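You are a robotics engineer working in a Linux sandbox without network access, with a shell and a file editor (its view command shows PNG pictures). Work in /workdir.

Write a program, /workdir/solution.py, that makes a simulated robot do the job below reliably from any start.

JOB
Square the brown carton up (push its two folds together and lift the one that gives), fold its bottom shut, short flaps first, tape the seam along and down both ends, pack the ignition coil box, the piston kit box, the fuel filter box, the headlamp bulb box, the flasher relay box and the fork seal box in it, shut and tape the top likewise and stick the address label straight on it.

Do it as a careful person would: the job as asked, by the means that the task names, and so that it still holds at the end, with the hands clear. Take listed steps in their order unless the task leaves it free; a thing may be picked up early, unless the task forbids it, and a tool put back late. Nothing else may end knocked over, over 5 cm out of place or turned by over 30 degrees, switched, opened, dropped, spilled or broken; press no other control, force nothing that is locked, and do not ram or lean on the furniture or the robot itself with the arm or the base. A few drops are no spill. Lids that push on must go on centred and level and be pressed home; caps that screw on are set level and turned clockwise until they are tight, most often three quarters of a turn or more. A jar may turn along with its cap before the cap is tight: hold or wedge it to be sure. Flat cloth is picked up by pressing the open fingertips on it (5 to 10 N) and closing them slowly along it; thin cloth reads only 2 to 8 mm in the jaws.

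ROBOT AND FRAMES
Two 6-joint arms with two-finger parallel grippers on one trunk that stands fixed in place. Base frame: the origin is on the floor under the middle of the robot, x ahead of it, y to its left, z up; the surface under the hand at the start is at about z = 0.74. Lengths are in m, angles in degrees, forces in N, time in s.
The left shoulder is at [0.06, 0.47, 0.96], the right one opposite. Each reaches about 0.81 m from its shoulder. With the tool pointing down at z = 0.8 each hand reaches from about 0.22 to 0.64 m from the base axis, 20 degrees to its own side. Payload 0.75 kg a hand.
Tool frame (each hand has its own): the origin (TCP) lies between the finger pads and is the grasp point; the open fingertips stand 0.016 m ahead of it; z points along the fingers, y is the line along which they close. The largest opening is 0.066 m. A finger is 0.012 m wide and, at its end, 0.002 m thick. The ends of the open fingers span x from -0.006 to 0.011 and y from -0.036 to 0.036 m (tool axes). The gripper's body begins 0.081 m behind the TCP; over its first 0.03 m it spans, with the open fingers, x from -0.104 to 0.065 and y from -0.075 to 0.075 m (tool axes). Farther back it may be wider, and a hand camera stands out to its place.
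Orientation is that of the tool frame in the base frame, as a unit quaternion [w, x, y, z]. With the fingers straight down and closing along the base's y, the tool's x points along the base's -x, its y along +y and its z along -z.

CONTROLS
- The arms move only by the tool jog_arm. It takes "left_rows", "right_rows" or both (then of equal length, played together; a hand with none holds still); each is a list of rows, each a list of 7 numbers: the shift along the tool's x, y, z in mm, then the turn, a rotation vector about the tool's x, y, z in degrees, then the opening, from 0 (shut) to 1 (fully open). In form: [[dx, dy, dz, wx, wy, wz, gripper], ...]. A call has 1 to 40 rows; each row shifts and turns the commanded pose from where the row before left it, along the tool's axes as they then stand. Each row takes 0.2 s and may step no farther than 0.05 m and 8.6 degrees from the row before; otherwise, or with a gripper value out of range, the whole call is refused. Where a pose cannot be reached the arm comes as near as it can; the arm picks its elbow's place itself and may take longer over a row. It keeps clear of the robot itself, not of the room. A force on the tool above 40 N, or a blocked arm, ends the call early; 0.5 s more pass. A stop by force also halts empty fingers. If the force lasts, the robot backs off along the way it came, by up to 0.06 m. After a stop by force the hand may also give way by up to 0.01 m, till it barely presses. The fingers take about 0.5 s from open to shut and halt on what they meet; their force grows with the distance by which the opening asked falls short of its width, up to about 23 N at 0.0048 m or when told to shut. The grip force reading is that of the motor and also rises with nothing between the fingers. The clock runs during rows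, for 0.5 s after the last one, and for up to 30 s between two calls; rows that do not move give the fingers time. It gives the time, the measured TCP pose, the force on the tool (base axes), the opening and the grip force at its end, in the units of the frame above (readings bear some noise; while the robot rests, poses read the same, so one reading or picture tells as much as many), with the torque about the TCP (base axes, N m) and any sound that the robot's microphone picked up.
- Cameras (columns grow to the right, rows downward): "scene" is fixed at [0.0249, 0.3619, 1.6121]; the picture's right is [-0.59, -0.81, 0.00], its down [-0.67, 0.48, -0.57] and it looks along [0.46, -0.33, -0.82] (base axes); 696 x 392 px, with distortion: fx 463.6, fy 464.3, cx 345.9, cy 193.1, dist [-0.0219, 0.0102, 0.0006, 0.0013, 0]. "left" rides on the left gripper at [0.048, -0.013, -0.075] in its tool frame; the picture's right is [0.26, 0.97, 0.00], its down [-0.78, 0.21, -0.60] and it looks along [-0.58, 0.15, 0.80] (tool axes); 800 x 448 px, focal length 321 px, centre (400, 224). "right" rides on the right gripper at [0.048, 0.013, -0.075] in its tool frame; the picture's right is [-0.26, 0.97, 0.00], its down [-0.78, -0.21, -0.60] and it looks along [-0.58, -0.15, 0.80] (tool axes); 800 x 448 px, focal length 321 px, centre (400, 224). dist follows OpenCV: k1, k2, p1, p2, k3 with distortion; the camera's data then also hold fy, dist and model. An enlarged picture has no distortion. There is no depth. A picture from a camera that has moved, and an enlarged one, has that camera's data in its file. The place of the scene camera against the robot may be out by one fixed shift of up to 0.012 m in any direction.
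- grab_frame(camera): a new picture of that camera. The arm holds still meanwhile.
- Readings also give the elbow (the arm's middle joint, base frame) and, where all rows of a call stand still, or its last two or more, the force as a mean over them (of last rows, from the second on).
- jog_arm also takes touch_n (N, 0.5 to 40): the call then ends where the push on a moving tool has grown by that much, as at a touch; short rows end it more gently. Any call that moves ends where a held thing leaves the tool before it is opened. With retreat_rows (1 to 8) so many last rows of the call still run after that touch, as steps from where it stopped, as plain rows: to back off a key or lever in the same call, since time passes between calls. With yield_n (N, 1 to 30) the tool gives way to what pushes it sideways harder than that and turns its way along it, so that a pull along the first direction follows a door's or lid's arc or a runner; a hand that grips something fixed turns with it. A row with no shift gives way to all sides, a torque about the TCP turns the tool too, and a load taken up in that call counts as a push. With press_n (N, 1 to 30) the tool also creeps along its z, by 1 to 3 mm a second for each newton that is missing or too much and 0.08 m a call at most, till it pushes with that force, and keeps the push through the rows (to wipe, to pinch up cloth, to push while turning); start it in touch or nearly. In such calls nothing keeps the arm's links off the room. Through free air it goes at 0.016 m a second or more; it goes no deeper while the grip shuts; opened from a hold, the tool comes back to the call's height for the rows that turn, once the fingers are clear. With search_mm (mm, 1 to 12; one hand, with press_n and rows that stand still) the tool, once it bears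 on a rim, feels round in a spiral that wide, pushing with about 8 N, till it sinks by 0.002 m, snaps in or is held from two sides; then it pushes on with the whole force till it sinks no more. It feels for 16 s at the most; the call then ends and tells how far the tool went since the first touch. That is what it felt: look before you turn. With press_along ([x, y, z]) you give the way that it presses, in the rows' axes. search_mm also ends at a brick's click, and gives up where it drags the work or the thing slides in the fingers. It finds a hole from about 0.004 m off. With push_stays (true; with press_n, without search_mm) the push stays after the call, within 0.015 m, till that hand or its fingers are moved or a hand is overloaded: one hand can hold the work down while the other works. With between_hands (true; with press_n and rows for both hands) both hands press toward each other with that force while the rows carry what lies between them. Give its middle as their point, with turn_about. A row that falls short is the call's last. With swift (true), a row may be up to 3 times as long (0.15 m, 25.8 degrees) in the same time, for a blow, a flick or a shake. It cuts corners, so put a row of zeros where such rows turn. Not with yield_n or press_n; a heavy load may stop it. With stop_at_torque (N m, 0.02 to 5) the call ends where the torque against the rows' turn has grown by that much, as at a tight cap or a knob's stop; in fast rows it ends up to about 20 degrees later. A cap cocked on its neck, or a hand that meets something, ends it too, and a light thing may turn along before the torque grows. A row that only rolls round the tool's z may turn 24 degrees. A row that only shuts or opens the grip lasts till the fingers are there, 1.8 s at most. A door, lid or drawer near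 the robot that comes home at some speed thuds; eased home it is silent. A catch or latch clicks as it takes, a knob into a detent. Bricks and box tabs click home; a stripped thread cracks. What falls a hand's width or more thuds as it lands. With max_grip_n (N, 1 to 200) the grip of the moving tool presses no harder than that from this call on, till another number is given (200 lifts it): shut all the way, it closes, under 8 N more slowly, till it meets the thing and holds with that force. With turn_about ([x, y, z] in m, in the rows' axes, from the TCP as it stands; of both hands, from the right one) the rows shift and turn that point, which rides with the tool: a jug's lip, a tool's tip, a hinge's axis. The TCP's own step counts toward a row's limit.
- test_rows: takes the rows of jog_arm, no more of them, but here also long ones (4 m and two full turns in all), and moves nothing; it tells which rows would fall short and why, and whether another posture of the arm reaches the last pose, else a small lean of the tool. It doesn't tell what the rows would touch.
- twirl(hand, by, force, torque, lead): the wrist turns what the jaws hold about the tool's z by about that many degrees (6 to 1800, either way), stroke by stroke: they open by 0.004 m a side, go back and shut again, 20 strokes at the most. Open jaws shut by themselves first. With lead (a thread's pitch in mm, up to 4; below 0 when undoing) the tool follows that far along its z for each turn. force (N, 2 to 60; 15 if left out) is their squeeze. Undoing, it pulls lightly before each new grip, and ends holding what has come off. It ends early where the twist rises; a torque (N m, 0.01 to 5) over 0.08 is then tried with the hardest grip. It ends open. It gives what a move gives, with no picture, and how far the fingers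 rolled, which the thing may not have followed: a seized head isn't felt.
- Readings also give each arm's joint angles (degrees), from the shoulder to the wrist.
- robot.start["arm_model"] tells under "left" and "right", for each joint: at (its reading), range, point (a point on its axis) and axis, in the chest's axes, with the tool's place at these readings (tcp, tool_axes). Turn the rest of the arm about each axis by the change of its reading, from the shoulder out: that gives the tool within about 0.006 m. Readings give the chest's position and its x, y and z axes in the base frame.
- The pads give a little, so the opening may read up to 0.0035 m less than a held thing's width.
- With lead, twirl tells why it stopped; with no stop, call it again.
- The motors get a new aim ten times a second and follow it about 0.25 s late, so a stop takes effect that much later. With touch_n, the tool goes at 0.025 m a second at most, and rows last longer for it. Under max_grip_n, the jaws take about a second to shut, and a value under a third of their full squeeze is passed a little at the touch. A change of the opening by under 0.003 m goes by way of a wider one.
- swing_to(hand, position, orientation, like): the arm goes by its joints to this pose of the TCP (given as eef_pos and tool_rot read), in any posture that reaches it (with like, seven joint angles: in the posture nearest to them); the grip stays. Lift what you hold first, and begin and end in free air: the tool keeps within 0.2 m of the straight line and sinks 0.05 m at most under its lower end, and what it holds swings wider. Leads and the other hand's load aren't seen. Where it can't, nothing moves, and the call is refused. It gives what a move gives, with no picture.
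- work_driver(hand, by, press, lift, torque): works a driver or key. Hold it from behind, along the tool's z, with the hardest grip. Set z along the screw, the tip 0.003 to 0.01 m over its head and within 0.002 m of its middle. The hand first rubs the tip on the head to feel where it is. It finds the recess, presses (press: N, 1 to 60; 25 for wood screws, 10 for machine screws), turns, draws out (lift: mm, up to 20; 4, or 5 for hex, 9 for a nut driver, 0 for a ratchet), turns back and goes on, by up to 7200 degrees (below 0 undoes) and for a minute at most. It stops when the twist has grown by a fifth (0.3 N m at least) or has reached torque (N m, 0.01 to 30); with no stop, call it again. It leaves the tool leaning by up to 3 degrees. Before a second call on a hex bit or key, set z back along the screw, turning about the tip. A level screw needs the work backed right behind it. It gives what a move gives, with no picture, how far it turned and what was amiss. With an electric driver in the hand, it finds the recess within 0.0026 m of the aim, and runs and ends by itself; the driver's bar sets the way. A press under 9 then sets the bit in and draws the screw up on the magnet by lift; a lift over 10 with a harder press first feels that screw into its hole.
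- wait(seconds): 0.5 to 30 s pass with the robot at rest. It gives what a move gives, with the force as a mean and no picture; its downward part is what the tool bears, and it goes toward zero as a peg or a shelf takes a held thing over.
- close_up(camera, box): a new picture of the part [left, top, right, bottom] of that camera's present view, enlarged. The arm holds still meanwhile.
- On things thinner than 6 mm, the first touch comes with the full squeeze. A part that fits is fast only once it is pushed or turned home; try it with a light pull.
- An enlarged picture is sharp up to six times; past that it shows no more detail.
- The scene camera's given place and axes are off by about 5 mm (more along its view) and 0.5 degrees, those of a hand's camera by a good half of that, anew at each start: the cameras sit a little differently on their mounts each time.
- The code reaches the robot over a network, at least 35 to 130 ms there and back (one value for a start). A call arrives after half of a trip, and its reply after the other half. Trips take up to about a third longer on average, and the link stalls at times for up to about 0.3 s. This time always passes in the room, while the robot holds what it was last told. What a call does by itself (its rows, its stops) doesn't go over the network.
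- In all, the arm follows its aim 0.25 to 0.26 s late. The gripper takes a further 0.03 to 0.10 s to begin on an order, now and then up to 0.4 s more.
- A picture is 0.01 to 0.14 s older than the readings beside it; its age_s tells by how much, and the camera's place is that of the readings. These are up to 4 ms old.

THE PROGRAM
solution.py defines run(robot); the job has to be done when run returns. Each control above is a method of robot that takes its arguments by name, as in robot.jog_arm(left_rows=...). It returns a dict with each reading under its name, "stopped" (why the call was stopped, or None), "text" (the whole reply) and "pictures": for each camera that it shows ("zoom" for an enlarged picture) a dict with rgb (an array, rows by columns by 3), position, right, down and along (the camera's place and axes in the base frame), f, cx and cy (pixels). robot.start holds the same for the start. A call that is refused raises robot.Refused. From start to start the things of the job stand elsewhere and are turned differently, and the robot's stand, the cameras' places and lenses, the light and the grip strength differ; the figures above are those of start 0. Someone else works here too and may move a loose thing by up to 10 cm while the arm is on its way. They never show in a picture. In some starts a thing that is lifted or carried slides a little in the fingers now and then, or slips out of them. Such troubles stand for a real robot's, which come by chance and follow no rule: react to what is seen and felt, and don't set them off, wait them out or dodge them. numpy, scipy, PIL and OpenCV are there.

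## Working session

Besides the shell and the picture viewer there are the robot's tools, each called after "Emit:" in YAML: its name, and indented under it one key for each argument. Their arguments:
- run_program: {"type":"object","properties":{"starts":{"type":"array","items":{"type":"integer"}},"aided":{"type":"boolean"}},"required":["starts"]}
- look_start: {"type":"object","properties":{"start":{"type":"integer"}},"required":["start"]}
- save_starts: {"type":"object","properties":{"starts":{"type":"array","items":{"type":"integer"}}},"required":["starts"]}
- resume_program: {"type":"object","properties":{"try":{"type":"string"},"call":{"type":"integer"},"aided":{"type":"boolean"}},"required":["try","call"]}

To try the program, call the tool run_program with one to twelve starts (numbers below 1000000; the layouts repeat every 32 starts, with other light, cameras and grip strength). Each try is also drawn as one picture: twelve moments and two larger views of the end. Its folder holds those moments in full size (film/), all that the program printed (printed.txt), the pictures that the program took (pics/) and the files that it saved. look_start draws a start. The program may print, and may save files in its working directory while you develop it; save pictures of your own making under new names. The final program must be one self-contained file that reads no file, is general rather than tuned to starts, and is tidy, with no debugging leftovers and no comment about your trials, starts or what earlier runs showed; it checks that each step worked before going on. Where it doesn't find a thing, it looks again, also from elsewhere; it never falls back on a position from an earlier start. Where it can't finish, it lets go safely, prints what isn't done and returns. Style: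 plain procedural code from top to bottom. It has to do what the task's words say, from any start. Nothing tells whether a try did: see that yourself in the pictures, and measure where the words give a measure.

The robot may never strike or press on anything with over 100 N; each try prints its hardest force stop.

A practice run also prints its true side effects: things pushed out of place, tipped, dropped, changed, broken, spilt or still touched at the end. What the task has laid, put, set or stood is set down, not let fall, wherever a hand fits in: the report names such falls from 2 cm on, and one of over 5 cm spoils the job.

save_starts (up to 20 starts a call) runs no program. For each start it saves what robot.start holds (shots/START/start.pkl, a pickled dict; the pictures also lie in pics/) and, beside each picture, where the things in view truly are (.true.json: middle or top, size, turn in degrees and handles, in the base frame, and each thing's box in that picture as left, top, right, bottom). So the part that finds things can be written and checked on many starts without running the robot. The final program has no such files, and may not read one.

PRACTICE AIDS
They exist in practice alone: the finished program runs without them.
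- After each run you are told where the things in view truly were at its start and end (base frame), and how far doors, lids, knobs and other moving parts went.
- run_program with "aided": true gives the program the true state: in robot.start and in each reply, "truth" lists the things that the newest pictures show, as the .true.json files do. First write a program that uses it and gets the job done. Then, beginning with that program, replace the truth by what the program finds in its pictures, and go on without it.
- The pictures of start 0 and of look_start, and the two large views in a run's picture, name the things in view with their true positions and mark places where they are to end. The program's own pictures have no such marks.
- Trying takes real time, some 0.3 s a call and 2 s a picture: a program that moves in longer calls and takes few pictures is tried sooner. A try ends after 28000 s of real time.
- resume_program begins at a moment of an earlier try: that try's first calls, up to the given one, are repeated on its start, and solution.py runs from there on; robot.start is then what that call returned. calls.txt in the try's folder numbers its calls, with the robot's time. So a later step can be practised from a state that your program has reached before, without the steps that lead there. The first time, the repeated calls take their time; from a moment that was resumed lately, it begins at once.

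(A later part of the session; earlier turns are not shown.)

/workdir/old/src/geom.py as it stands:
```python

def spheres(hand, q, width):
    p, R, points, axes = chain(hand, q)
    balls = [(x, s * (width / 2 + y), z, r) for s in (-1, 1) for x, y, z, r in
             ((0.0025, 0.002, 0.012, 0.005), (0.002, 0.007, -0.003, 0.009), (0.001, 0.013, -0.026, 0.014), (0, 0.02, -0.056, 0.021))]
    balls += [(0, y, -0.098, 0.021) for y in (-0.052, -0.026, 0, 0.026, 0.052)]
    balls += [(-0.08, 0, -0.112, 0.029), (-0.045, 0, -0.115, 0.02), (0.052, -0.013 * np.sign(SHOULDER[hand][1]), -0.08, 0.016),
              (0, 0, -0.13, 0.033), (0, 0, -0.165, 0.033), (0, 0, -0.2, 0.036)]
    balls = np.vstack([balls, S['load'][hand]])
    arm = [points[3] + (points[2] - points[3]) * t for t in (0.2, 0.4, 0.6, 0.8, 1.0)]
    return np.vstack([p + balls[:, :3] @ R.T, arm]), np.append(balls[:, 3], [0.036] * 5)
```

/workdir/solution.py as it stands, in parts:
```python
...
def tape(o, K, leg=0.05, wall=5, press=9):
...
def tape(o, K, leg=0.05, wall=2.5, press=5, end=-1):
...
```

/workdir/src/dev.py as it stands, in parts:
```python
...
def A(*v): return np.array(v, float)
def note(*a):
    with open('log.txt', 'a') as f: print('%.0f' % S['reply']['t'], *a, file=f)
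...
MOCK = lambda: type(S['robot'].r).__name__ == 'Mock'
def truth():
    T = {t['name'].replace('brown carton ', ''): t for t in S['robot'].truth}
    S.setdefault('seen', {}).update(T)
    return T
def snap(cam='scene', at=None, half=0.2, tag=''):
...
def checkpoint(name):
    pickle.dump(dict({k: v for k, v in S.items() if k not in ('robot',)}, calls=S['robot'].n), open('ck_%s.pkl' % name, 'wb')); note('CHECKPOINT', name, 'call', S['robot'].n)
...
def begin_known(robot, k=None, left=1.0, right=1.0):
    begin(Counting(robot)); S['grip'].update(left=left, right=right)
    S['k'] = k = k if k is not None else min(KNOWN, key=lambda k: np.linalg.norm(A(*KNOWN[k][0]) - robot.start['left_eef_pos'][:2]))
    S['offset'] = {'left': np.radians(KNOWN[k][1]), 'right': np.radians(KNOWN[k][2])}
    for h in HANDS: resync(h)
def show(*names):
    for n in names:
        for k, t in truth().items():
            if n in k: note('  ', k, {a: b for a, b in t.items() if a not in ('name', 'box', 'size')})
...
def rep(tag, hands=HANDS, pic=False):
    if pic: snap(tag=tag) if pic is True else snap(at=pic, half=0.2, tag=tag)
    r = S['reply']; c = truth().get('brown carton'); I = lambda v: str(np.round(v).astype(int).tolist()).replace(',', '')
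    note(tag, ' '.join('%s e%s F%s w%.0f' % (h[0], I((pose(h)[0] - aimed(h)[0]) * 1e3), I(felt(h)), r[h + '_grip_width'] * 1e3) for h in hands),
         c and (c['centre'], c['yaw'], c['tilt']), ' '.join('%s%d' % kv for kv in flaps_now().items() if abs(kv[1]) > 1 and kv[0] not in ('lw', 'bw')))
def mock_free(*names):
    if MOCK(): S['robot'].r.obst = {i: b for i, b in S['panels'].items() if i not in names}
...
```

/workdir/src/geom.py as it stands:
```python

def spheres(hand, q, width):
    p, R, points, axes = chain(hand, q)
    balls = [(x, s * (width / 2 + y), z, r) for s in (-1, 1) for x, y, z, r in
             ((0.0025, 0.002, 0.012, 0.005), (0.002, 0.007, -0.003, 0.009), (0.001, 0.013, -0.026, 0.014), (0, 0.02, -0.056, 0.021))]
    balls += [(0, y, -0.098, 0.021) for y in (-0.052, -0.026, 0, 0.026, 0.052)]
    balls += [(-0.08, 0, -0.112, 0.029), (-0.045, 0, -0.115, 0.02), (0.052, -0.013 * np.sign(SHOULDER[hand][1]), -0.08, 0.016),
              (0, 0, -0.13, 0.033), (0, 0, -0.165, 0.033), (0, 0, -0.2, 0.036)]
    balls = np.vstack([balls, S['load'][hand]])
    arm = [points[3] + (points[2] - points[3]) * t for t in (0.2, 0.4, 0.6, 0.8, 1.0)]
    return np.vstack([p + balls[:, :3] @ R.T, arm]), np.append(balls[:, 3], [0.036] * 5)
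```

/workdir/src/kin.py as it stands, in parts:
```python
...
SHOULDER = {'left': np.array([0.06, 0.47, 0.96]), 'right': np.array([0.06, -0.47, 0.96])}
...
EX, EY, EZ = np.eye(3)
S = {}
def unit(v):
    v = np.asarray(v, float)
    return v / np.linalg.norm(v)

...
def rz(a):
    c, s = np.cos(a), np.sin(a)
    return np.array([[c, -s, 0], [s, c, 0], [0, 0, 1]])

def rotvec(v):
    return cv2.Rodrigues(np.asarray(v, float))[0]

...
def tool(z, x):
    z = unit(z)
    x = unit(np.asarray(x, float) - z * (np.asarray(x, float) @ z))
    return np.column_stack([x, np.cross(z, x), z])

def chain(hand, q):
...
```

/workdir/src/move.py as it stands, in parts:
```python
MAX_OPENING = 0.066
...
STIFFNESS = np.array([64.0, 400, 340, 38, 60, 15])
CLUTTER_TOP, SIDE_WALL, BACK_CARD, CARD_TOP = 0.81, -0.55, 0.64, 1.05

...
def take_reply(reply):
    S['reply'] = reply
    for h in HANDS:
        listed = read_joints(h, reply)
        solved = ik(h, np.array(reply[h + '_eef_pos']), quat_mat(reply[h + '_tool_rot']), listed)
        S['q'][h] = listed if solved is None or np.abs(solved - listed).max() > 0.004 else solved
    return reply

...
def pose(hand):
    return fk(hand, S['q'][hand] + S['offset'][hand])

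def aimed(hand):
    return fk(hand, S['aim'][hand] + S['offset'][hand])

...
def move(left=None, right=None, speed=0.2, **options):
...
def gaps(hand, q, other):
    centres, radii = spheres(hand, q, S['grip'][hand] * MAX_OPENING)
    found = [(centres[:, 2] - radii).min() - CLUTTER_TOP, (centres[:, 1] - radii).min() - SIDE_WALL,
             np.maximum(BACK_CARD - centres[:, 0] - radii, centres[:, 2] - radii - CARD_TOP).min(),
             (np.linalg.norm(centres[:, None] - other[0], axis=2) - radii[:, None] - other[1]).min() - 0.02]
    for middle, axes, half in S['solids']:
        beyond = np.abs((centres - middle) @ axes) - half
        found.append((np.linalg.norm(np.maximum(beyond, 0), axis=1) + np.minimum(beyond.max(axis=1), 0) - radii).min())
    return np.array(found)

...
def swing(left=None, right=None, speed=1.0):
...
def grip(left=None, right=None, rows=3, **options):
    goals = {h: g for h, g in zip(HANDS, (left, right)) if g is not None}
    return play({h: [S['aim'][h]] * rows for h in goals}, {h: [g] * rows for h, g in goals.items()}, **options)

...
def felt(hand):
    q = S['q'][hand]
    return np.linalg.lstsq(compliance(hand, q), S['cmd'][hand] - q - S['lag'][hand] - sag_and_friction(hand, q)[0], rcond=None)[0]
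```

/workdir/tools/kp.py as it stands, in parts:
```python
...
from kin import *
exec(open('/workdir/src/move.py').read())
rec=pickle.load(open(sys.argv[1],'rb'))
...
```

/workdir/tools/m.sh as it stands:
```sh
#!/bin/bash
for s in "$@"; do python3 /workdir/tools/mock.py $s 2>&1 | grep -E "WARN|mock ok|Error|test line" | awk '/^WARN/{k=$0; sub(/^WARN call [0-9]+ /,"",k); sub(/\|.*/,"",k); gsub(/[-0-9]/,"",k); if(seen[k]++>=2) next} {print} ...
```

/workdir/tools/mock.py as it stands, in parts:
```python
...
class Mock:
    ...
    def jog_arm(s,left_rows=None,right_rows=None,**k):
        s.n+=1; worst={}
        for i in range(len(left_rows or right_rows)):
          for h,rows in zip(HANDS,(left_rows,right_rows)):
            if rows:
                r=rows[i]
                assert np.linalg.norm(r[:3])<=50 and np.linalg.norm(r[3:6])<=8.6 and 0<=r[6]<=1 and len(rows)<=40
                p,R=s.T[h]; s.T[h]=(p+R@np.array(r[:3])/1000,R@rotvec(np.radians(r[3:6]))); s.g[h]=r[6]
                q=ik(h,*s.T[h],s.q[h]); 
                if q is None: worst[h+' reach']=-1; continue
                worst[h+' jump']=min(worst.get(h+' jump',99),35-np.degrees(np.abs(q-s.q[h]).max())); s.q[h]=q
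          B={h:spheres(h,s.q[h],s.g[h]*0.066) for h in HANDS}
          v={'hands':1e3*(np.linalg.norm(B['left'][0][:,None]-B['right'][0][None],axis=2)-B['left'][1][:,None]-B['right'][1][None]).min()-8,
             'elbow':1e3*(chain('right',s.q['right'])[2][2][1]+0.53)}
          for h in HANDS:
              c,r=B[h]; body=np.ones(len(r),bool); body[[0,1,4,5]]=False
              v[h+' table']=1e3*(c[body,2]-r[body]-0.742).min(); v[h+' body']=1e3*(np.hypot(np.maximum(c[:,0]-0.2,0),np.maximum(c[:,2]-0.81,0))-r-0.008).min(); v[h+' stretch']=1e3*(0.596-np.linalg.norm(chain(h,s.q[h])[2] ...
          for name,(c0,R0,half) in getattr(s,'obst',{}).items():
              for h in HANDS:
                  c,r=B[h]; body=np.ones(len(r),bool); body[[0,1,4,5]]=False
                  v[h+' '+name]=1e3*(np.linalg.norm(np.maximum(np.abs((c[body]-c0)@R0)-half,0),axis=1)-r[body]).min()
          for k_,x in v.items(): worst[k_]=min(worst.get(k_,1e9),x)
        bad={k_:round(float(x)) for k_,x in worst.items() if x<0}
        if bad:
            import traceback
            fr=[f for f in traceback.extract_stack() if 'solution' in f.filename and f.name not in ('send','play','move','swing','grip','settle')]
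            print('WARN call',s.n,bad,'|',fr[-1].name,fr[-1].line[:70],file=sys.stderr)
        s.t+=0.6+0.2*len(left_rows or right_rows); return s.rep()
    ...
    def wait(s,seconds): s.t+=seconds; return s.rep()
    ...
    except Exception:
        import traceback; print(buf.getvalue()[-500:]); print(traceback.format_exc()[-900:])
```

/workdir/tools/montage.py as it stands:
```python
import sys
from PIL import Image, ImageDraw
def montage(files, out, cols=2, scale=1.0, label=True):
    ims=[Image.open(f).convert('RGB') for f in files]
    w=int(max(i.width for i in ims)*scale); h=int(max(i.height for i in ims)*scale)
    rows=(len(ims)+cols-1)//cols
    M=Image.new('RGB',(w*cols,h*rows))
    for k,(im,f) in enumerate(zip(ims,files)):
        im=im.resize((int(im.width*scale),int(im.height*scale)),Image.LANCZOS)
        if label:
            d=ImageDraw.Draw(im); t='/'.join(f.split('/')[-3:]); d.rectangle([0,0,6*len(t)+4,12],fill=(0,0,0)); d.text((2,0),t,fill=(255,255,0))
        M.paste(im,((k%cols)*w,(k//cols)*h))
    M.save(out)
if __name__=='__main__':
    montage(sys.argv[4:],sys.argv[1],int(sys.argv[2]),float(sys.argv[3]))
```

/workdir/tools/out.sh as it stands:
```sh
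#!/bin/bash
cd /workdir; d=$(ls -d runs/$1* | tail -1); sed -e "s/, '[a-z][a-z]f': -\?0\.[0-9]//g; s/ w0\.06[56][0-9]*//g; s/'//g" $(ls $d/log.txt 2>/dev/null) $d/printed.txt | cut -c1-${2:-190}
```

```bash
cd /workdir && cat > src/see0.py <<'E'

def see_carton(up):
    """truth stand-in: rim centre and axes of the standing carton"""
    if MOCK(): return
    snap(); T = truth(); c = T.get('brown carton')
    if c is None:
        note('carton not in truth', list(T)); return
    th = [180 - t['now'] if 'back' in n else t['now'] for n, t in T.items() if 'wall' in n and 'now' in t]; th = th[0] if th else S.get('th', 90); S['th'] = th
    u = A(cosd(c['yaw']), sind(c['yaw']), 0); n = np.cross(u, EZ * up)
    o = A(*c['centre']) + n * (HW + BOARD / 2) + u * HW * cosd(th)
    yaw = (c['yaw'] - 145 + 90) % 180 - 90 + 145
    S['carton'] = (o + EZ * HH, rz(np.radians(yaw)))
def see_gun():
    x, y, a = {0: (0.333, -0.301, 3), 1: (0.364, -0.336, 7), 3: (0.33, -0.345, 0), 5: (0.319, -0.292, -6)}[S['k']]
    if not MOCK():
        snap(); 'red tape gun' in truth() or snap('right')
    g = truth().get('red tape gun')
    if g and not MOCK(): (x, y, _), a = g['handles'][0], g['yaw']
    return A(x, y, 0.769), rz(np.radians(a))
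def gun_in_hand(look=True):
    if look and not MOCK():
        snap(); 'red tape gun' in truth() or snap('right')
    g = truth().get('red tape gun')
    if MOCK() or g is None and 'gun' not in S: hh, d = A(-0.012, 0, -0.033), A(0.064, -0.018, 0.069)
    elif g is None: return S['gun']
    else:
        h = A(*g['handles'][0]); p, R = pose('right'); d = R.T @ (A(*g['centre']) - h); hh = R.T @ (h - p)
    f0 = unit(d * [1, 0, 1]); w0 = -EY; a = np.arcsin((d @ w0) / np.linalg.norm(d)) - np.arctan2(0.018, 0.0935)
    f = f0 * np.cos(a) + w0 * np.sin(a); w = w0 * np.cos(a) - f0 * np.sin(a)
    S['inhand'] = 'hh%s incl %.0f pry %.0f' % ((hh * 1e3).round().astype(int), np.degrees(np.arctan2(f0[0], f0[2])), np.degrees(a))
    return hh + f * 0.235 - w * 0.033, np.column_stack([f, w, np.cross(f, w)])
def see_box(name):
    if not MOCK(): snap(); name in truth() or snap('left')
    t = truth().get(name) or S['seen'][name]
    return A(*t['centre']), np.radians(t['yaw'])
def see_label():
    if not MOCK(): snap()
    t = truth().get('address label') or S['seen']['address label']
    return A(*t['centre']), np.radians(t['yaw'])
E
cat > src/carton.py <<'E'

HL, HW, HH, FLAP, BOARD = 0.11, 0.075, 0.0505, 0.075, 0.0035
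ROLLER, ROLLER_RADIUS = np.array([0.235, -0.033, 0.0]), 0.012

def sind(a):
    return np.sin(np.radians(a))

def cosd(a):
    return np.cos(np.radians(a))

def turned(axis, degrees):
    return rotvec(np.asarray(axis, float) * np.radians(degrees))

def tip(p, R, opening=0):
    return p - R @ [0.0025, 0, 0.016], R, opening

def shifted(goal, by):
    return (goal[0] + by, *goal[1:])

def carton_frame():
    rim, B = S['carton']
    return rim, B[:, 0], B[:, 1]

def keep_clear_of_carton(near=0, far=0, left=0, right=0):
    rim, U, N = carton_frame()
    S['solids'] = [(rim - EZ * 0.09, S['carton'][1], np.array([HL + BOARD, HW + BOARD, 0.09]))]
    for out, reach, half, angle in ((U, HL, HW, near), (-U, HL, HW, far), (-N, HW, HL, left), (N, HW, HL, right)):
        along, side = EZ * cosd(angle) - out * sind(angle), np.cross(out, EZ)
        S['solids'].append((rim + out * reach + along * FLAP / 2, np.column_stack([side, along, np.cross(side, along)]), np.array([half, FLAP / 2, 0.002])))
    S['panels'] = dict(zip(('body', 'near', 'far', 'left', 'right'), S['solids'])); mock_free() #dev
E
cat > src/shut.py <<'E'

def fold_short_flaps(up):
    lever = 0.045
    for hand, other, s in (('left', 'right', 1), ('right', 'left', -1)):
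        see_carton(up)
        rim, U, N = carton_frame()
        hinge = rim - EZ * 0.003

        def pad(angle, shift=0.0):
            lean = 20 - 7 * np.clip((angle - 30) / 60, 0, 1)
            R = turned(N, 12 * (s > 0)) @ tool(-EZ * cosd(lean) + N * s * sind(lean), -N * s)
            return tip(hinge + U * (shift + s * (HL - 0.0015 - lever * sind(angle) + 0.0055 * cosd(angle))) + EZ * (lever * cosd(angle) + BOARD * sind(angle))
                       + N * s * 0.022 * np.clip(angle / 60, 0.3, 1), R)

        def brace(out, z=-0.016):
            R = tool(-U * sind(38) - EZ * cosd(38), U) if s < 0 else turned(U, -18) @ tool(U * sind(33) - EZ * cosd(33), -U)
            return tip(hinge - U * s * (HL + 0.007 + out) + EZ * z, R, 1)

        keep_clear_of_carton(near=70 * (s < 0))
        swing(**{other: [brace(0.025, -0.008), brace(0)]})
        swing(**{hand: [pad(-20, s * 0.018), pad(125)]})
        mock_free('near', 'far') #dev
        move(**{hand: pad(-20), other: brace(0)}, speed=0.08)
        shift = 0.0
        for angle in (0, 25, 50, 75, 100, 125):
            force = (0.15 + 0.0006 * angle) / lever * (0.6 if angle < 10 else 1)
            move(**{hand: [pad(angle - 12, shift), pad(angle, shift)], other: brace(0)}, speed=0.05,
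                 push={hand: -(U * s * cosd(angle) + EZ * sind(angle)) * force, other: U * s * max(0, cosd(angle)) * force * 0.8})
            shift = (pose(other)[0] - aimed(other)[0]) @ U
            rep('fold %d' % angle) #dev
        take_reply(S['robot'].wait(seconds=3))
        rep('folded', pic=rim) #dev
        move(**{hand: [pad(100, shift), shifted(pad(65, shift), EZ * 0.005), shifted(pad(30, shift + s * 0.02), EZ * 0.01)],
                other: [brace(0), brace(0.015), brace(0.025, -0.008)]}, speed=0.1)
        rep('released', pic=True) #dev

def on_long_flap(hand, angle, over, pitch, lift=0.0, shift=0.0):
    rim, U, N = carton_frame()
    inward, along, skew = (N, 0.05, 20) if hand == 'left' else (-N, -0.035, -22)
    R = tool((inward * cosd(skew) - U * sind(skew)) * cosd(pitch) - EZ * sind(pitch), -EZ)
    p = rim + EZ * lift + U * along + inward * (shift - HW) + turned(np.cross(EZ, inward), angle) @ (EZ * (FLAP + min(over, 0)) - inward * BOARD)
    return p - R @ [0.0085 + 0.194 * max(over, 0), 0, 0.016 - max(over, 0)], R, 0

def holding(skew, pitch, opening, across):
    rim, U, N = carton_frame()
    R = tool((N * cosd(skew) - U * sind(skew)) * cosd(pitch) - EZ * sind(pitch), -EZ)
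    return rim + EZ * BOARD + U * 0.062 + N * across - R @ [0.0085, opening * MAX_OPENING / 2, 0.016], R, opening

def press_long_flap(hand, steps):
    inward = carton_frame()[2] * (1 if hand == 'left' else -1)
    for angle, over, pitch, force in steps:
        move(**{hand: on_long_flap(hand, angle, over, pitch)}, speed=0.06, push={hand: -EZ * force + inward * 2 * (angle < 70)})
        rep('%s %d' % (hand, angle)) #dev

def fold_long_flaps(up):
    see_carton(up)
    rim, U, N = carton_frame()
    flap = on_long_flap
    wedge = tip(rim + N * 0.028, tool(-N * cosd(72) - EZ * sind(72), -EZ), 1)
    across = holding(70, 50, 0.6, -0.02)
    by_the_edge = [(angle, 0.018, pitch, force) for angle, pitch, force in ((0, 0, 7), (15, 0, 11), (30, 0, 12), (45, 3, 10), (62, 14, 8))]
    keep_clear_of_carton(near=70, far=70)
    swing(right=shifted(wedge, EZ * 0.05), left=[flap('left', 0, 0.03, 0, 0.02), flap('left', 90, -0.012, 30), across])
    mock_free('near', 'far', 'left') #dev
    move(right=shifted(wedge, EZ * 0.03), left=flap('left', 0, 0.02, 0, 0.002), speed=0.1)
    move(right=shifted(wedge, -EZ * 0.008), speed=0.04, push={'right': -EZ * 6})
    rep('shorts down', pic=True) #dev
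    press_long_flap('left', by_the_edge)
    move(left=[flap('left', 45, 0.018, 3, 0.002), flap('left', 25, 0.018, 0, 0.012), flap('left', 10, 0.0, 20, 0.012, -0.012), flap('left', 15, -0.017, 35)], speed=0.1)
    press_long_flap('left', [(angle, -0.017, 35, force) for angle, force in ((35, 3), (55, 5), (75, 7), (90, 13))])
    grip(right=0.4)
    move(right=shifted(wedge[:2], EZ * 0.06 + N * 0.01 - U * 0.01), speed=0.1)
    rep('out', pic=True) #dev
    keep_clear_of_carton(90, 90, 90)
    mock_free('near', 'far', 'left', 'body') #dev
    swing(right=[flap('right', 0, 0.03, 0, 0.02), flap('right', 84, 0.018, 35)])
    mock_free('near', 'far', 'left', 'body', 'right') #dev
    move(right=flap('right', 0, 0.02, 0, 0.002), speed=0.06)
    press_long_flap('right', by_the_edge + [(74, 0.018, 26, 9), (84, 0.018, 36, 14)])
    move(left=[flap('left', 90, -0.017, 35, 0.02), shifted(across, EZ * 0.02), shifted(across, EZ * 0.006)], speed=0.1)
    move(left=across, speed=0.04, push={'left': -EZ * 20})
    move(right=[shifted(flap('right', 84, 0.018, 36), EZ * 0.02), flap('right', 90, -0.02, 36, 0.08)], speed=0.1)
    keep_clear_of_carton(90, 90, 90, 90)
    mock_free('near', 'far', 'left', 'body', 'right') #dev
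    rep('held', pic=rim) #dev
E
cat > src/tape.py <<'E'

def carry_gun(held):
    roller, G = S['gun'] = held
    S['contact']['right'] = roller
    S['weight']['right'] = (4.5, roller + G @ [-0.11, 0.045, 0])
    S['load']['right'] = np.array([(*(roller + G @ [a, b, 0]), r) for a, b, r in
                                   ((0, 0.005, 0.03), (-0.105, 0.062, 0.06), (-0.05, 0.02, 0.03), (-0.24, 0.04, 0.02), (-0.28, 0.04, 0.02))])

def carry_nothing(hand):
    S['contact'][hand], S['weight'][hand], S['load'][hand] = np.array([0.0025, 0, 0.016]), (0.0, np.zeros(3)), np.zeros((0, 4))

def take_gun():
    handle, G = S['gun place'] = see_gun()
    at = (handle + G @ [0.044, 0, -0.005], tool(-EZ, G[:, 0]))
    swing(right=(*shifted(at, EZ * 0.1), 1))
    move(right=(*at, 0.65), speed=0.1)
    grip(right=0, rows=5)
    move(right=shifted(at, EZ * 0.15), speed=0.08)
    carry_gun(gun_in_hand())
    note(S['inhand']) #dev

def put_gun_back():
    handle, G = S['gun place']
    roller, held = S['gun']
    droop = np.degrees(np.arctan2(held[2, 0], held[0, 0]))
    nose = handle + G @ [0.245, 0, -0.029]
    in_jaws = ROLLER - held.T @ roller

    def lowering(angle, lift=0.0):
        tilted = G @ turned(EY, angle)
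        return nose + tilted @ (in_jaws - [0.245, 0, -0.029]) + EZ * lift, tool(-EZ, G[:, 0])

    swing(right=lowering(droop, 0.06), speed=0.7)
    move(right=lowering(droop, 0.004), speed=0.08)
    rep('gun near', pic=True); show('gun') #dev
    carry_nothing('right')
    move(right=[lowering(a) for a in np.linspace(droop, 0, 6)], speed=0.06, push={'right': -EZ * 2})
    rep('gun down', pic=True); show('gun') #dev
    grip(right=0.65, rows=4)
    move(right=shifted(lowering(0), EZ * 0.1), speed=0.1)
    rep('gun back', pic=True); show('gun') #dev

def gun_at(u, z, tilt):
    rim, U, N = carton_frame()
    f, w = -EZ * cosd(tilt) - U * sind(tilt), -U * cosd(tilt) + EZ * sind(tilt)
    R = np.column_stack([f, w, np.cross(f, w)]) @ S['gun'][1].T
    return rim + U * u + EZ * (z + BOARD) - R @ S['gun'][0], R

def roll(u, z, tilt, along=0.0, down=0.0, speed=0.03):
    move(right=gun_at(u, z, tilt), speed=speed, push={'right': carton_frame()[1] * along - EZ * down})
    rim, B = S['carton']; p = rim + B @ [u, 0, z + BOARD]; snap(at=rim + B @ [u * 0.5, 0, 0.06], half=0.17); r, G = gun_in_hand(False); q, R = pose('right'); c = truth().get('brown carton') #dev
    note('u%.0f z%.0f t%d' % (u * 1e3, z * 1e3, tilt), 'true', ((q + R @ r - p) @ B * 1e3).round().astype(int), 'rigid', ((q + R @ S['gun'][0] - p) @ B * 1e3).round().astype(int), 'felt', (felt('right') @ B).round(1), S['inhand'], c and (c['centre'], c['yaw'])) #dev

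def tape_seam(up):
    see_carton(up)
    end, r, leg, wall, press = HL + BOARD, ROLLER_RADIUS, 0.055, 2.5, 5
    x = end + r
    swing(right=[gun_at(-end - 0.045, 0.01, -12), gun_at(0, 0, 0), gun_at(end, 0, 55)], speed=0.7)
    carry_gun(gun_in_hand())
    roll(-x - 0.02, -leg, -25, speed=0.1)
    roll(-x, -leg, -25, wall)
    roll(-x, -0.012, -25, wall)
    roll(-x, 0, -25, 1.5)
    roll(-x + 0.006, 0.009, -25, 1.2)
    roll(-end + 0.005, r, -22, 0.7)
    roll(-end + 0.012, r, -20, 0.5, 2.5)
    roll(-end + 0.03, r, -15, 0.5, press)
    roll(-0.005, r, 0, 0.5, press)
    across, aside = holding(70, 50, 0.6, -0.02), holding(10, 32, 0, -0.05)
    move(left=[shifted(across, EZ * 0.02), shifted(aside, EZ * 0.02), shifted(aside, EZ * 0.004)], speed=0.1)
    move(left=aside, speed=0.04, push={'left': -EZ * 15})
    see_carton(up)
    checkpoint('aside%d' % up) #dev
    tape_near_end(up)

def tape_near_end(up):
    end, r, leg, wall, press = HL + BOARD, ROLLER_RADIUS, 0.055, 2.5, 5
    x = end + r
    roll(0.05, r, 20, 0, press)
    roll(end - 0.02, r, 40, 0, press)
    roll(end - 0.005, r, 50, 0, 3)
    roll(end + 0.007, 0.008, 55, 0, 1)
    roll(x + 0.001, -0.003, 57, 0, 1)
    roll(x + 0.001, -0.014, 58, 0, 1)
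    roll(x, -0.018, 58, -wall)
    roll(x, -leg, 58, -wall)
    checkpoint('leg%d' % up) #dev
    for tilt in (50, 42, 34):
        roll(x, -leg, tilt, -wall)
    roll(x + 0.02, -leg, 34)
    roll(x + 0.06, -leg, 34)
    roll(x + 0.06, 0.06, 20, speed=0.1)
E
cat > tools/mk.sh <<'E'
#!/bin/bash
cd /workdir; cat src/kin.py src/geom.py src/move.py src/dev.py src/carton.py ${SEE:-src/see0.py} $(ls src/open.py src/shut.py src/tape.py src/pack.py src/label.py 2>/dev/null) "$@" > solution.py; python3 -c "import ast;ast.parse(open('solution.py').read())"
E
cat > exp/e31.py <<'E'
def run(robot):
    begin_known(robot, 3, 0, 0.5); S['robot'].n += 41
    S['carton'] = (A(0.395, -0.05, 0.916), rz(np.radians(142)))
    fold_short_flaps(-1); fold_long_flaps(-1); checkpoint('shut'); take_gun(); checkpoint('gun'); tape_seam(-1)
    snap(at=S['carton'][0], half=0.2); put_gun_back()
    rim, U, N = carton_frame()
    move(left=shifted(aimed('left'), EZ * 0.04)); swing(left=(A(0.35, 0.25, 1.05), tool(-EZ, -EX), 1)); snap(at=rim, half=0.15)
    swing(right=(rim - U * 0.17 + N * 0.03 + EZ * 0.05, tool(-EZ + U * 0.4, -U), 1)); snap('right')
    checkpoint('taped')
E
tools/mk.sh exp/e31.py; tools/m.sh 3 | grep -v 'table\|q5'
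```

```text
    raise ValueError('no free way for the %s hand' % hand)
ValueError: no free way for the right hand
```

```bash
cd /workdir && python3 - <<'E'
s=open('tools/mock.py').read()
s=s.replace("import traceback; print(buf.getvalue()[-500:]); print(traceback.format_exc()[-900:])",
"import traceback; e=sys.exc_info(); print('Error',repr(e[1])[:200],[(f.name,f.line[:70]) for f in traceback.extract_tb(e[2]) if 'solution' in f.filename and f.name not in ('send','play','move','swing','grip','settle','route','run')][-2:])")
open('tools/mock.py','w').write(s)
E
sed -i 's/cut -c1-260/cut -c1-420/' tools/m.sh; tools/m.sh 3 | grep -v 'table\|q5'
```

```text
Error ValueError('no free way for the right hand') [('fold_short_flaps', 'swing(**{other: [brace(0.025, -0.008), brace(0)]})')]
```

```bash
cd /workdir && sed -i "s|^    S\['carton'\] = (A(0.395, -0.05, 0.916).*|&\n    if MOCK(): move(right=(A(0.3, -0.2, 1.05), tool(-EZ, -EX)))|" exp/e31.py && tools/mk.sh exp/e31.py; tools/m.sh 3 | grep -v 'table\|q5'
```

```text
Error ValueError('The truth value of an array with more than one element is ambiguous. Use a.any() or a.all()') [('fold_short_flaps', "rep('folded', pic=rim) #dev"), ('rep', 'if pic: snap(tag=tag) if pic is True else snap(at=pic, half=0.2, tag=t')]
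```

```bash
cd /workdir && sed -i "s|    if pic: snap(tag|    if pic is not False: snap(tag|" src/dev.py && tools/mk.sh exp/e31.py; tools/m.sh 3 | grep -v 'table\|q5'
```

```text
WARN call 20 {'right body': -4} | call s.n += 1; r = f(**k); s.truth = r.get('truth', s.truth)
WARN call 25 {'right right': -2} | call s.n += 1; r = f(**k); s.truth = r.get('truth', s.truth)
WARN call 26 {'right right': -2} | call s.n += 1; r = f(**k); s.truth = r.get('truth', s.truth)
WARN call 29 {'left body': -4, 'right right': -2} | call s.n += 1; r = f(**k); s.truth = r.get('truth', s.truth)
WARN call 70 {'right stretch': -2} | call s.n += 1; r = f(**k); s.truth = r.get('truth', s.truth)
WARN call 71 {'right stretch': -4} | call s.n += 1; r = f(**k); s.truth = r.get('truth', s.truth)
Error ValueError('right hand cannot reach [0.222 0.103 1.163] [[-0.25, -0.74, -0.63], [-0.73, 0.57, -0.38], [0.64, 0.37, -0.68]] None') [('roll', "move(right=gun_at(u, z, tilt), speed=speed, push={'right': carton_fram"), ('joint_path', "raise ValueError('%s hand cannot reach %s %s %s' % (hand, np.round(p, ")]
```

```bash
cd /workdir && sed -i "s/'grip','settle')\]$/'grip','settle','call','roll','press_long_flap')]/" tools/mock.py && python3 - <<'E'
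s=open('/workdir/src/tape.py').read()
s=s.replace("""    roll(x + 0.02, -leg, 34)
    roll(x + 0.06, -leg, 34)
    roll(x + 0.06, 0.06, 20, speed=0.1)""","""    roll(x + 0.015, -leg, 34)
    roll(x + 0.035, -leg, 34)
    roll(x + 0.03, 0.03, 38, speed=0.1)""")
open('/workdir/src/tape.py','w').write(s)
E
tools/mk.sh exp/e31.py; tools/m.sh 3 | grep -v 'table\|q5'
```

```text
WARN call 20 {'right body': -4} | fold_short_flaps move(**{hand: [pad(angle - 12, shift), pad(angle, shift)], other: brac
WARN call 25 {'right right': -2} | fold_long_flaps move(right=shifted(wedge, -EZ * 0.008), speed=0.04, push={'right': -EZ
WARN call 26 {'right right': -2} | fold_long_flaps press_long_flap('left', by_the_edge)
WARN call 29 {'left body': -4, 'right right': -2} | fold_long_flaps press_long_flap('left', by_the_edge)
WARN call 70 {'right stretch': -2} | tape_near_end roll(end + 0.007, 0.008, 55, 0, 1)
WARN call 71 {'right stretch': -4} | tape_near_end roll(x + 0.001, -0.003, 57, 0, 1)
Error ValueError('right hand cannot reach [0.203 0.117 1.13 ] [[-0.12, -0.84, -0.54], [-0.62, 0.48, -0.62], [0.77, 0.26, -0.58]] None') [('roll', "move(right=gun_at(u, z, tilt), speed=speed, push={'right': carton_fram"), ('joint_path', "raise ValueError('%s hand cannot reach %s %s %s' % (hand, np.round(p, ")]
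```

```bash
cd /workdir && python3 - <<'E'
s=open('/workdir/src/tape.py').read()
s=s.replace("""    roll(x + 0.03, 0.03, 38, speed=0.1)\n""","")
open('/workdir/src/tape.py','w').write(s)
E
sed -i 's/rz(np.radians(142))/rz(np.radians(145))/' exp/e31.py; tools/mk.sh exp/e31.py; tools/m.sh 3 | grep -v 'table\|q5'
```

```text
WARN call 20 {'right body': -4} | fold_short_flaps move(**{hand: [pad(angle - 12, shift), pad(angle, shift)], other: brac
WARN call 25 {'right right': -1} | fold_long_flaps move(right=shifted(wedge, -EZ * 0.008), speed=0.04, push={'right': -EZ
WARN call 26 {'right right': -1} | fold_long_flaps press_long_flap('left', by_the_edge)
WARN call 29 {'left body': -1, 'right right': -1} | fold_long_flaps press_long_flap('left', by_the_edge)
WARN call 80 {'right jump': -15, 'right stretch': -8, 'right reach': -1} | put_gun_back swing(right=lowering(droop, 0.06), speed=0.7)
WARN call 81 {'right stretch': 0} | put_gun_back swing(right=lowering(droop, 0.06), speed=0.7)
Error ValueError('right hand cannot reach [ 0.517 -0.172  0.966]') []
```

```bash
cd /workdir && python3 - <<'E'
s=open('/workdir/src/move.py').read()
s=s.replace("""             (np.linalg.norm(centres[:, None] - other[0], axis=2) - radii[:, None] - other[1]).min() - 0.02]""",
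"""             (np.linalg.norm(centres[:, None] - other[0], axis=2) - radii[:, None] - other[1]).min() - 0.02,
             2 * (FULL_REACH - np.linalg.norm(chain(hand, q)[2][3] - SHOULDER[hand]))]""")
s=s.replace("CLUTTER_TOP, SIDE_WALL","FULL_REACH = 0.6\nCLUTTER_TOP, SIDE_WALL")
open('/workdir/src/move.py','w').write(s)
s=open('/workdir/src/tape.py').read()
s=s.replace("""    roll(x + 0.035, -leg, 34)\n""","""    roll(x + 0.035, -leg, 34)
    move(right=[shifted(gun_at(x + 0.03, -0.02, 34), carton_frame()[2] * 0.05), shifted(gun_at(x + 0.02, 0.03, 30), carton_frame()[2] * 0.14)], speed=0.12)\n""")
open('/workdir/src/tape.py','w').write(s)
E
sed -i 's/rim - U \* 0.17 + N \* 0.03 + EZ \* 0.05, tool(-EZ + U \* 0.4, -U)/rim - U * 0.16 + N * 0.05 + EZ * 0.0, tool(-EZ - N * 0.3, -U)/' exp/e31.py; tools/mk.sh exp/e31.py; tools/m.sh 3 | grep -v 'table\|q5' | tail -n +5
```

```text
mock ok, t=203
```

Emit:
resume_program:
  try: "052_start3"
  call: 41
  aided: true

```text
start 3: the program ran to its end; ended at 289 s after 138 calls; force stops 0; side effects: none; picture: runs/055_start3/film.png
truly, at the start (base frame, m): brown carton middle [0.426, 0.034, 0.742], turned -91.0 degrees; ignition coil box middle [0.537, 0.35, 0.764], turned -94.0 degrees; brown carton inside top [0.382, 0.035, 0.818], turned -91.0 degrees; piston kit box middle [0.353, 0.382, 0.765], turned -92.0 degrees; fuel filter box middle [0.444, 0.37, 0.762], turned -99.0 degrees; headlamp bulb box middle [0.433, 0.26, 0.763], turned -93.0 degrees; flasher relay box middle [0.526, 0.241, 0.763], turned -100.0 degrees; fork seal box middle [0.342, 0.276, 0.756], turned -98.0 degrees; address label middle [0.415, -0.481, 0.815], turned -84.0 degrees; brown carton back bottom flap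 middle [0.334, -0.113, 0.751], turned to 0.0 degrees (shut 90.0, open 0.0); brown carton right bottom flap middle [0.337, -0.149, 0.744], turned to -0.0 degrees (shut 90.0, open 0.0); brown carton front bottom flap middle [0.338, 0.036, 0.742], turned to 0.0 degrees (shut 90.0, open 0.0); brown carton left bottom flap middle [0.342, 0.071, 0.748], turned to 0.0 degrees (shut 90.0, open 0.0); brown carton back wall middle [0.423, -0.116, 0.751], turned to 178.0 degrees (shut 90.0, open 0.0); order tray middle [0.438, 0.315, 0.746], turned -96.0 degrees; new pad pin middle [0.537, 0.508, 0.766], turned 35.0 degrees
truly, at the end (base frame, m): brown carton middle [0.432, 0.007, 0.866], turned 144.0 degrees; ignition coil box middle [0.537, 0.35, 0.764], turned -94.0 degrees; brown carton inside top [0.387, -0.055, 0.911], turned 144.0 degrees; piston kit box middle [0.353, 0.382, 0.765], turned -92.0 degrees; fuel filter box middle [0.444, 0.37, 0.762], turned -99.0 degrees; headlamp bulb box middle [0.433, 0.26, 0.763], turned -93.0 degrees; flasher relay box middle [0.526, 0.241, 0.763], turned -100.0 degrees; fork seal box middle [0.342, 0.276, 0.756], turned -98.0 degrees; address label middle [0.415, -0.481, 0.815], turned -84.0 degrees; brown carton left wall middle [0.475, -0.119, 0.866], turned to 87.4 degrees (shut 90.0, open 0.0); brown carton left bottom flap middle [0.445, -0.095, 0.913], turned to 90.0 degrees (shut 90.0, open 0.0); brown carton left top flap middle [0.475, -0.119, 0.782], turned to 0.0 degrees (shut 90.0, open 0.0); brown carton back bottom flap middle [0.359, -0.082, 0.917], turned to 89.9 degrees (shut 90.0, open 0.0); brown carton back wall middle [0.337, -0.113, 0.866], turned to 92.6 degrees (shut 90.0, open 0.0); brown carton front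 bottom flap middle [0.41, -0.024, 0.917], turned to 90.3 degrees (shut 90.0, open 0.0); red tape gun middle [0.419, -0.328, 0.769], turned -1.0 degrees
truly, parts that move: brown carton back bottom flap turns from 90 (shut) to 0 (open) degrees: 0 at the start, -9.7 to 90.3 on the way, 89.9 at the end; brown carton right bottom flap turns from 90 (shut) to 0 (open) degrees: -0 at the start, -0 to 123.2 on the way, 90 at the end; brown carton front bottom flap turns from 90 (shut) to 0 (open) degrees: 0 at the start, -1.5 to 90.4 on the way, 90.3 at the end; brown carton left bottom flap turns from 90 (shut) to 0 (open) degrees: 0 at the start, -0.2 to 133.6 on the way, 90 at the end; brown carton back wall turns from 90 (shut) to 0 (open) degrees: 178 at the start, 91.2 to 178 on the way, 92.6 at the end; brown carton right wall turns from 90 (shut) to 0 (open) degrees: 88.5 at the start, 82.8 to 88.8 on the way, 87.4 at the end; brown carton left wall turns from 90 (shut) to 0 (open) degrees: 88.5 at the start, 82.8 to 88.8 on the way, 87.4 at the end; brown carton left top flap turns from 90 (shut) to 0 (open) degrees: 0 at the start, 0 to 0 on the way, 0 at the end
```

```bash
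cd /workdir && tools/out.sh 055 170 | sed -n '/CHECKPOINT shut/,$p'; ls runs/055_start3/s0* | tail -22 | xargs -n1 basename | tr '\n' ' '
```

```text
183 CHECKPOINT shut call 105
201 hh[-17   1 -33] incl 42 pry -0
201 CHECKPOINT gun call 113
211 u-146 z-55 t-25 true [ 0  0 -1] rigid [ 0 -2  0] felt [ 0.1 -0.3 -1.3] hh[-12   0 -33] incl 43 pry -1 ([0.431, 0.005, 0.866], 145.0)
212 u-126 z-55 t-25 true [ 1  1 -4] rigid [ 2 -2 -3] felt [ 2.6  0.8 -0.3] hh[-12   0 -34] incl 43 pry -1 ([0.431, 0.005, 0.866], 145.0)
214 u-126 z-12 t-25 true [ 1 -2 -1] rigid [ 3 -4  1] felt [2.4 1.1 0.2] hh[-12   0 -33] incl 42 pry -0 ([0.431, 0.005, 0.866], 145.0)
215 u-126 z0 t-25 true [ 0 -3 -5] rigid [ 3 -3 -2] felt [1.  0.4 0.4] hh[-12   0 -33] incl 42 pry -0 ([0.431, 0.005, 0.866], 145.0)
216 u-120 z9 t-25 true [ 2 -3 -1] rigid [ 4 -5  1] felt [ 0.4 -1.4 -2.2] hh[-13   0 -33] incl 43 pry -0 ([0.431, 0.005, 0.866], 145.0)
218 u-108 z12 t-22 true [ 2 -4 -2] rigid [ 4 -5  2] felt [-0.1 -1.6 -2.5] hh[-12   1 -32] incl 42 pry 0 ([0.431, 0.005, 0.866], 145.0)
219 u-102 z12 t-20 true [-1 -3 -1] rigid [ 3 -4  1] felt [-0.  -0.4 -3.9] hh[-13   0 -34] incl 42 pry 0 ([0.431, 0.005, 0.866], 145.0)
219 SOUND heard: rip
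221 u-84 z12 t-15 true [-4  0 -1] rigid [-2 -1  0] felt [ 0.5 -1.1 -6.1] hh[-12   0 -34] incl 42 pry -0 ([0.431, 0.005, 0.866], 145.0)
221 SOUND heard: rip, rip, rip, rip
226 u-5 z12 t0 true [-1  1 -1] rigid [-2 -2 -1] felt [ 0.7  1.8 -3.3] hh[-13   0 -34] incl 43 pry -1 ([0.431, 0.005, 0.866], 145.0)
230 CHECKPOINT aside-1 call 137
230 SOUND heard: rip, rip
235 u50 z12 t20 true [-4  1 -1] rigid [-3 -1 -3] felt [ 0.8  2.2 -2.1] hh[-13   1 -35] incl 42 pry -0 ([0.432, 0.007, 0.866], 144.0)
235 SOUND heard: rip
240 u94 z12 t40 true [-1  3 -2] rigid [-2  0 -4] felt [ 0.8  0.7 -3.1] hh[-13   1 -36] incl 43 pry -1 ([0.432, 0.007, 0.866], 144.0)
242 u108 z12 t50 true [ 1  4 -2] rigid [ 1 -1 -4] felt [ 0.   1.4 -1.6] hh[-13   1 -35] incl 43 pry -1 ([0.432, 0.007, 0.866], 144.0)
244 u121 z8 t55 true [-1  1  2] rigid [-1 -2  0] felt [-0.   1.7 -0.4] hh[-13   0 -36] incl 42 pry -0 ([0.432, 0.007, 0.866], 144.0)
245 u126 z-3 t57 true [0 0 1] rigid [ 0 -3 -2] felt [-0.1  2.2 -0.1] hh[-13   0 -37] incl 42 pry -0 ([0.432, 0.007, 0.866], 144.0)
246 u126 z-14 t58 true [ 1  1 -2] rigid [ 0 -3 -4] felt [-0.3  2.7 -0. ] hh[-13   0 -37] incl 42 pry -1 ([0.432, 0.007, 0.866], 144.0)
247 u126 z-18 t58 true [ 3  1 -1] rigid [-3 -4  1] felt [-2.7  2.2 -0.5] hh[-14  -1 -36] incl 43 pry -2 ([0.432, 0.007, 0.866], 144.0)
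249 u126 z-55 t58 true [1 2 2] rigid [-3 -4  5] felt [-2.4  1.1 -1.2] hh[-13  -1 -36] incl 43 pry -2 ([0.432, 0.007, 0.866], 144.0)
249 CHECKPOINT leg-1 call 153
251 u126 z-55 t50 true [ 2  3 -2] rigid [-5 -4  0] felt [-2.6  2.7 -0.5] hh[-15  -2 -35] incl 44 pry -3 ([0.432, 0.007, 0.866], 144.0)
251 SOUND heard: snap
252 u126 z-55 t42 true [ 2  3 -2] rigid [-5 -4  0] felt [-2.4  2.8  0.3] hh[-14  -1 -35] incl 44 pry -3 ([0.432, 0.007, 0.866], 144.0)
254 u126 z-55 t34 true [6 4 0] rigid [-2 -5  1] felt [-3.1  2.2 -1.5] hh[-14  -1 -35] incl 44 pry -3 ([0.432, 0.007, 0.866], 144.0)
255 u140 z-55 t34 true [7 5 0] rigid [-1 -4  2] felt [-0.4  1.1 -1.4] hh[-14  -1 -35] incl 44 pry -3 ([0.432, 0.007, 0.866], 144.0)
257 u160 z-55 t34 true [3 5 0] rigid [-4 -4  1] felt [ 0.   1.2 -0.8] hh[-14  -1 -35] incl 44 pry -3 ([0.432, 0.007, 0.866], 144.0)
272 gun near l e[2 2 0] F[-2 2 -11] w0 r e[3 1 -3] F[-2 0 1] w22 ([0.432, 0.007, 0.866], 144.0, 90) rb90 fb90 rw87 bb90 lb90
272    red tape gun {centre: [0.496, -0.329, 0.871], yaw: -3.0, tilt: 48, foot_top_z: [0.738, 1.005], handles: [[0.433, -0.343, 0.941]]}
276 gun down l e[2 2 0] F[-2 2 -11] w0 r e[4 0 6] F[4 2 -25] w22 ([0.432, 0.007, 0.866], 144.0, 90) rb90 fb90 rw87 bb89 lb90
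276    red tape gun {centre: [0.419, -0.328, 0.769], yaw: -1.0, tilt: 1, foot_top_z: [0.739, 0.8], handles: [[0.325, -0.344, 0.768]]}
279 gun back l e[2 2 0] F[-2 2 -11] w0 r e[3 3 2] F[1 -1 -5] w43 ([0.432, 0.007, 0.866], 144.0, 90) rb90 fb90 rw87 bb89 lb90
279    red tape gun {centre: [0.419, -0.328, 0.769], yaw: -1.0, tilt: 0, foot_top_z: [0.74, 0.798], handles: [[0.325, -0.344, 0.769]]}
289 CHECKPOINT taped call 179
s023_.jpg s024_.jpg s025_.jpg s026_.jpg s027_.jpg s028_.jpg s029_.jpg s030_.jpg s031_.jpg s032_.jpg s033_.jpg s034_.jpg s035_.jpg s036_.jpg s037_.jpg s038_.jpg s039_.jpg s040_gun_near.jpg s041_gun_down.jpg s042_gun_back.jpg s043_.jpg s044_.jpg 
```

```bash
cd /workdir && f=($(ls runs/055_start3/s0*)); n=${#f[@]}; python3 tools/montage.py view/a.png 3 0.75 ${f[@]:$((n-12)):12}
```

```text
(no output)
```

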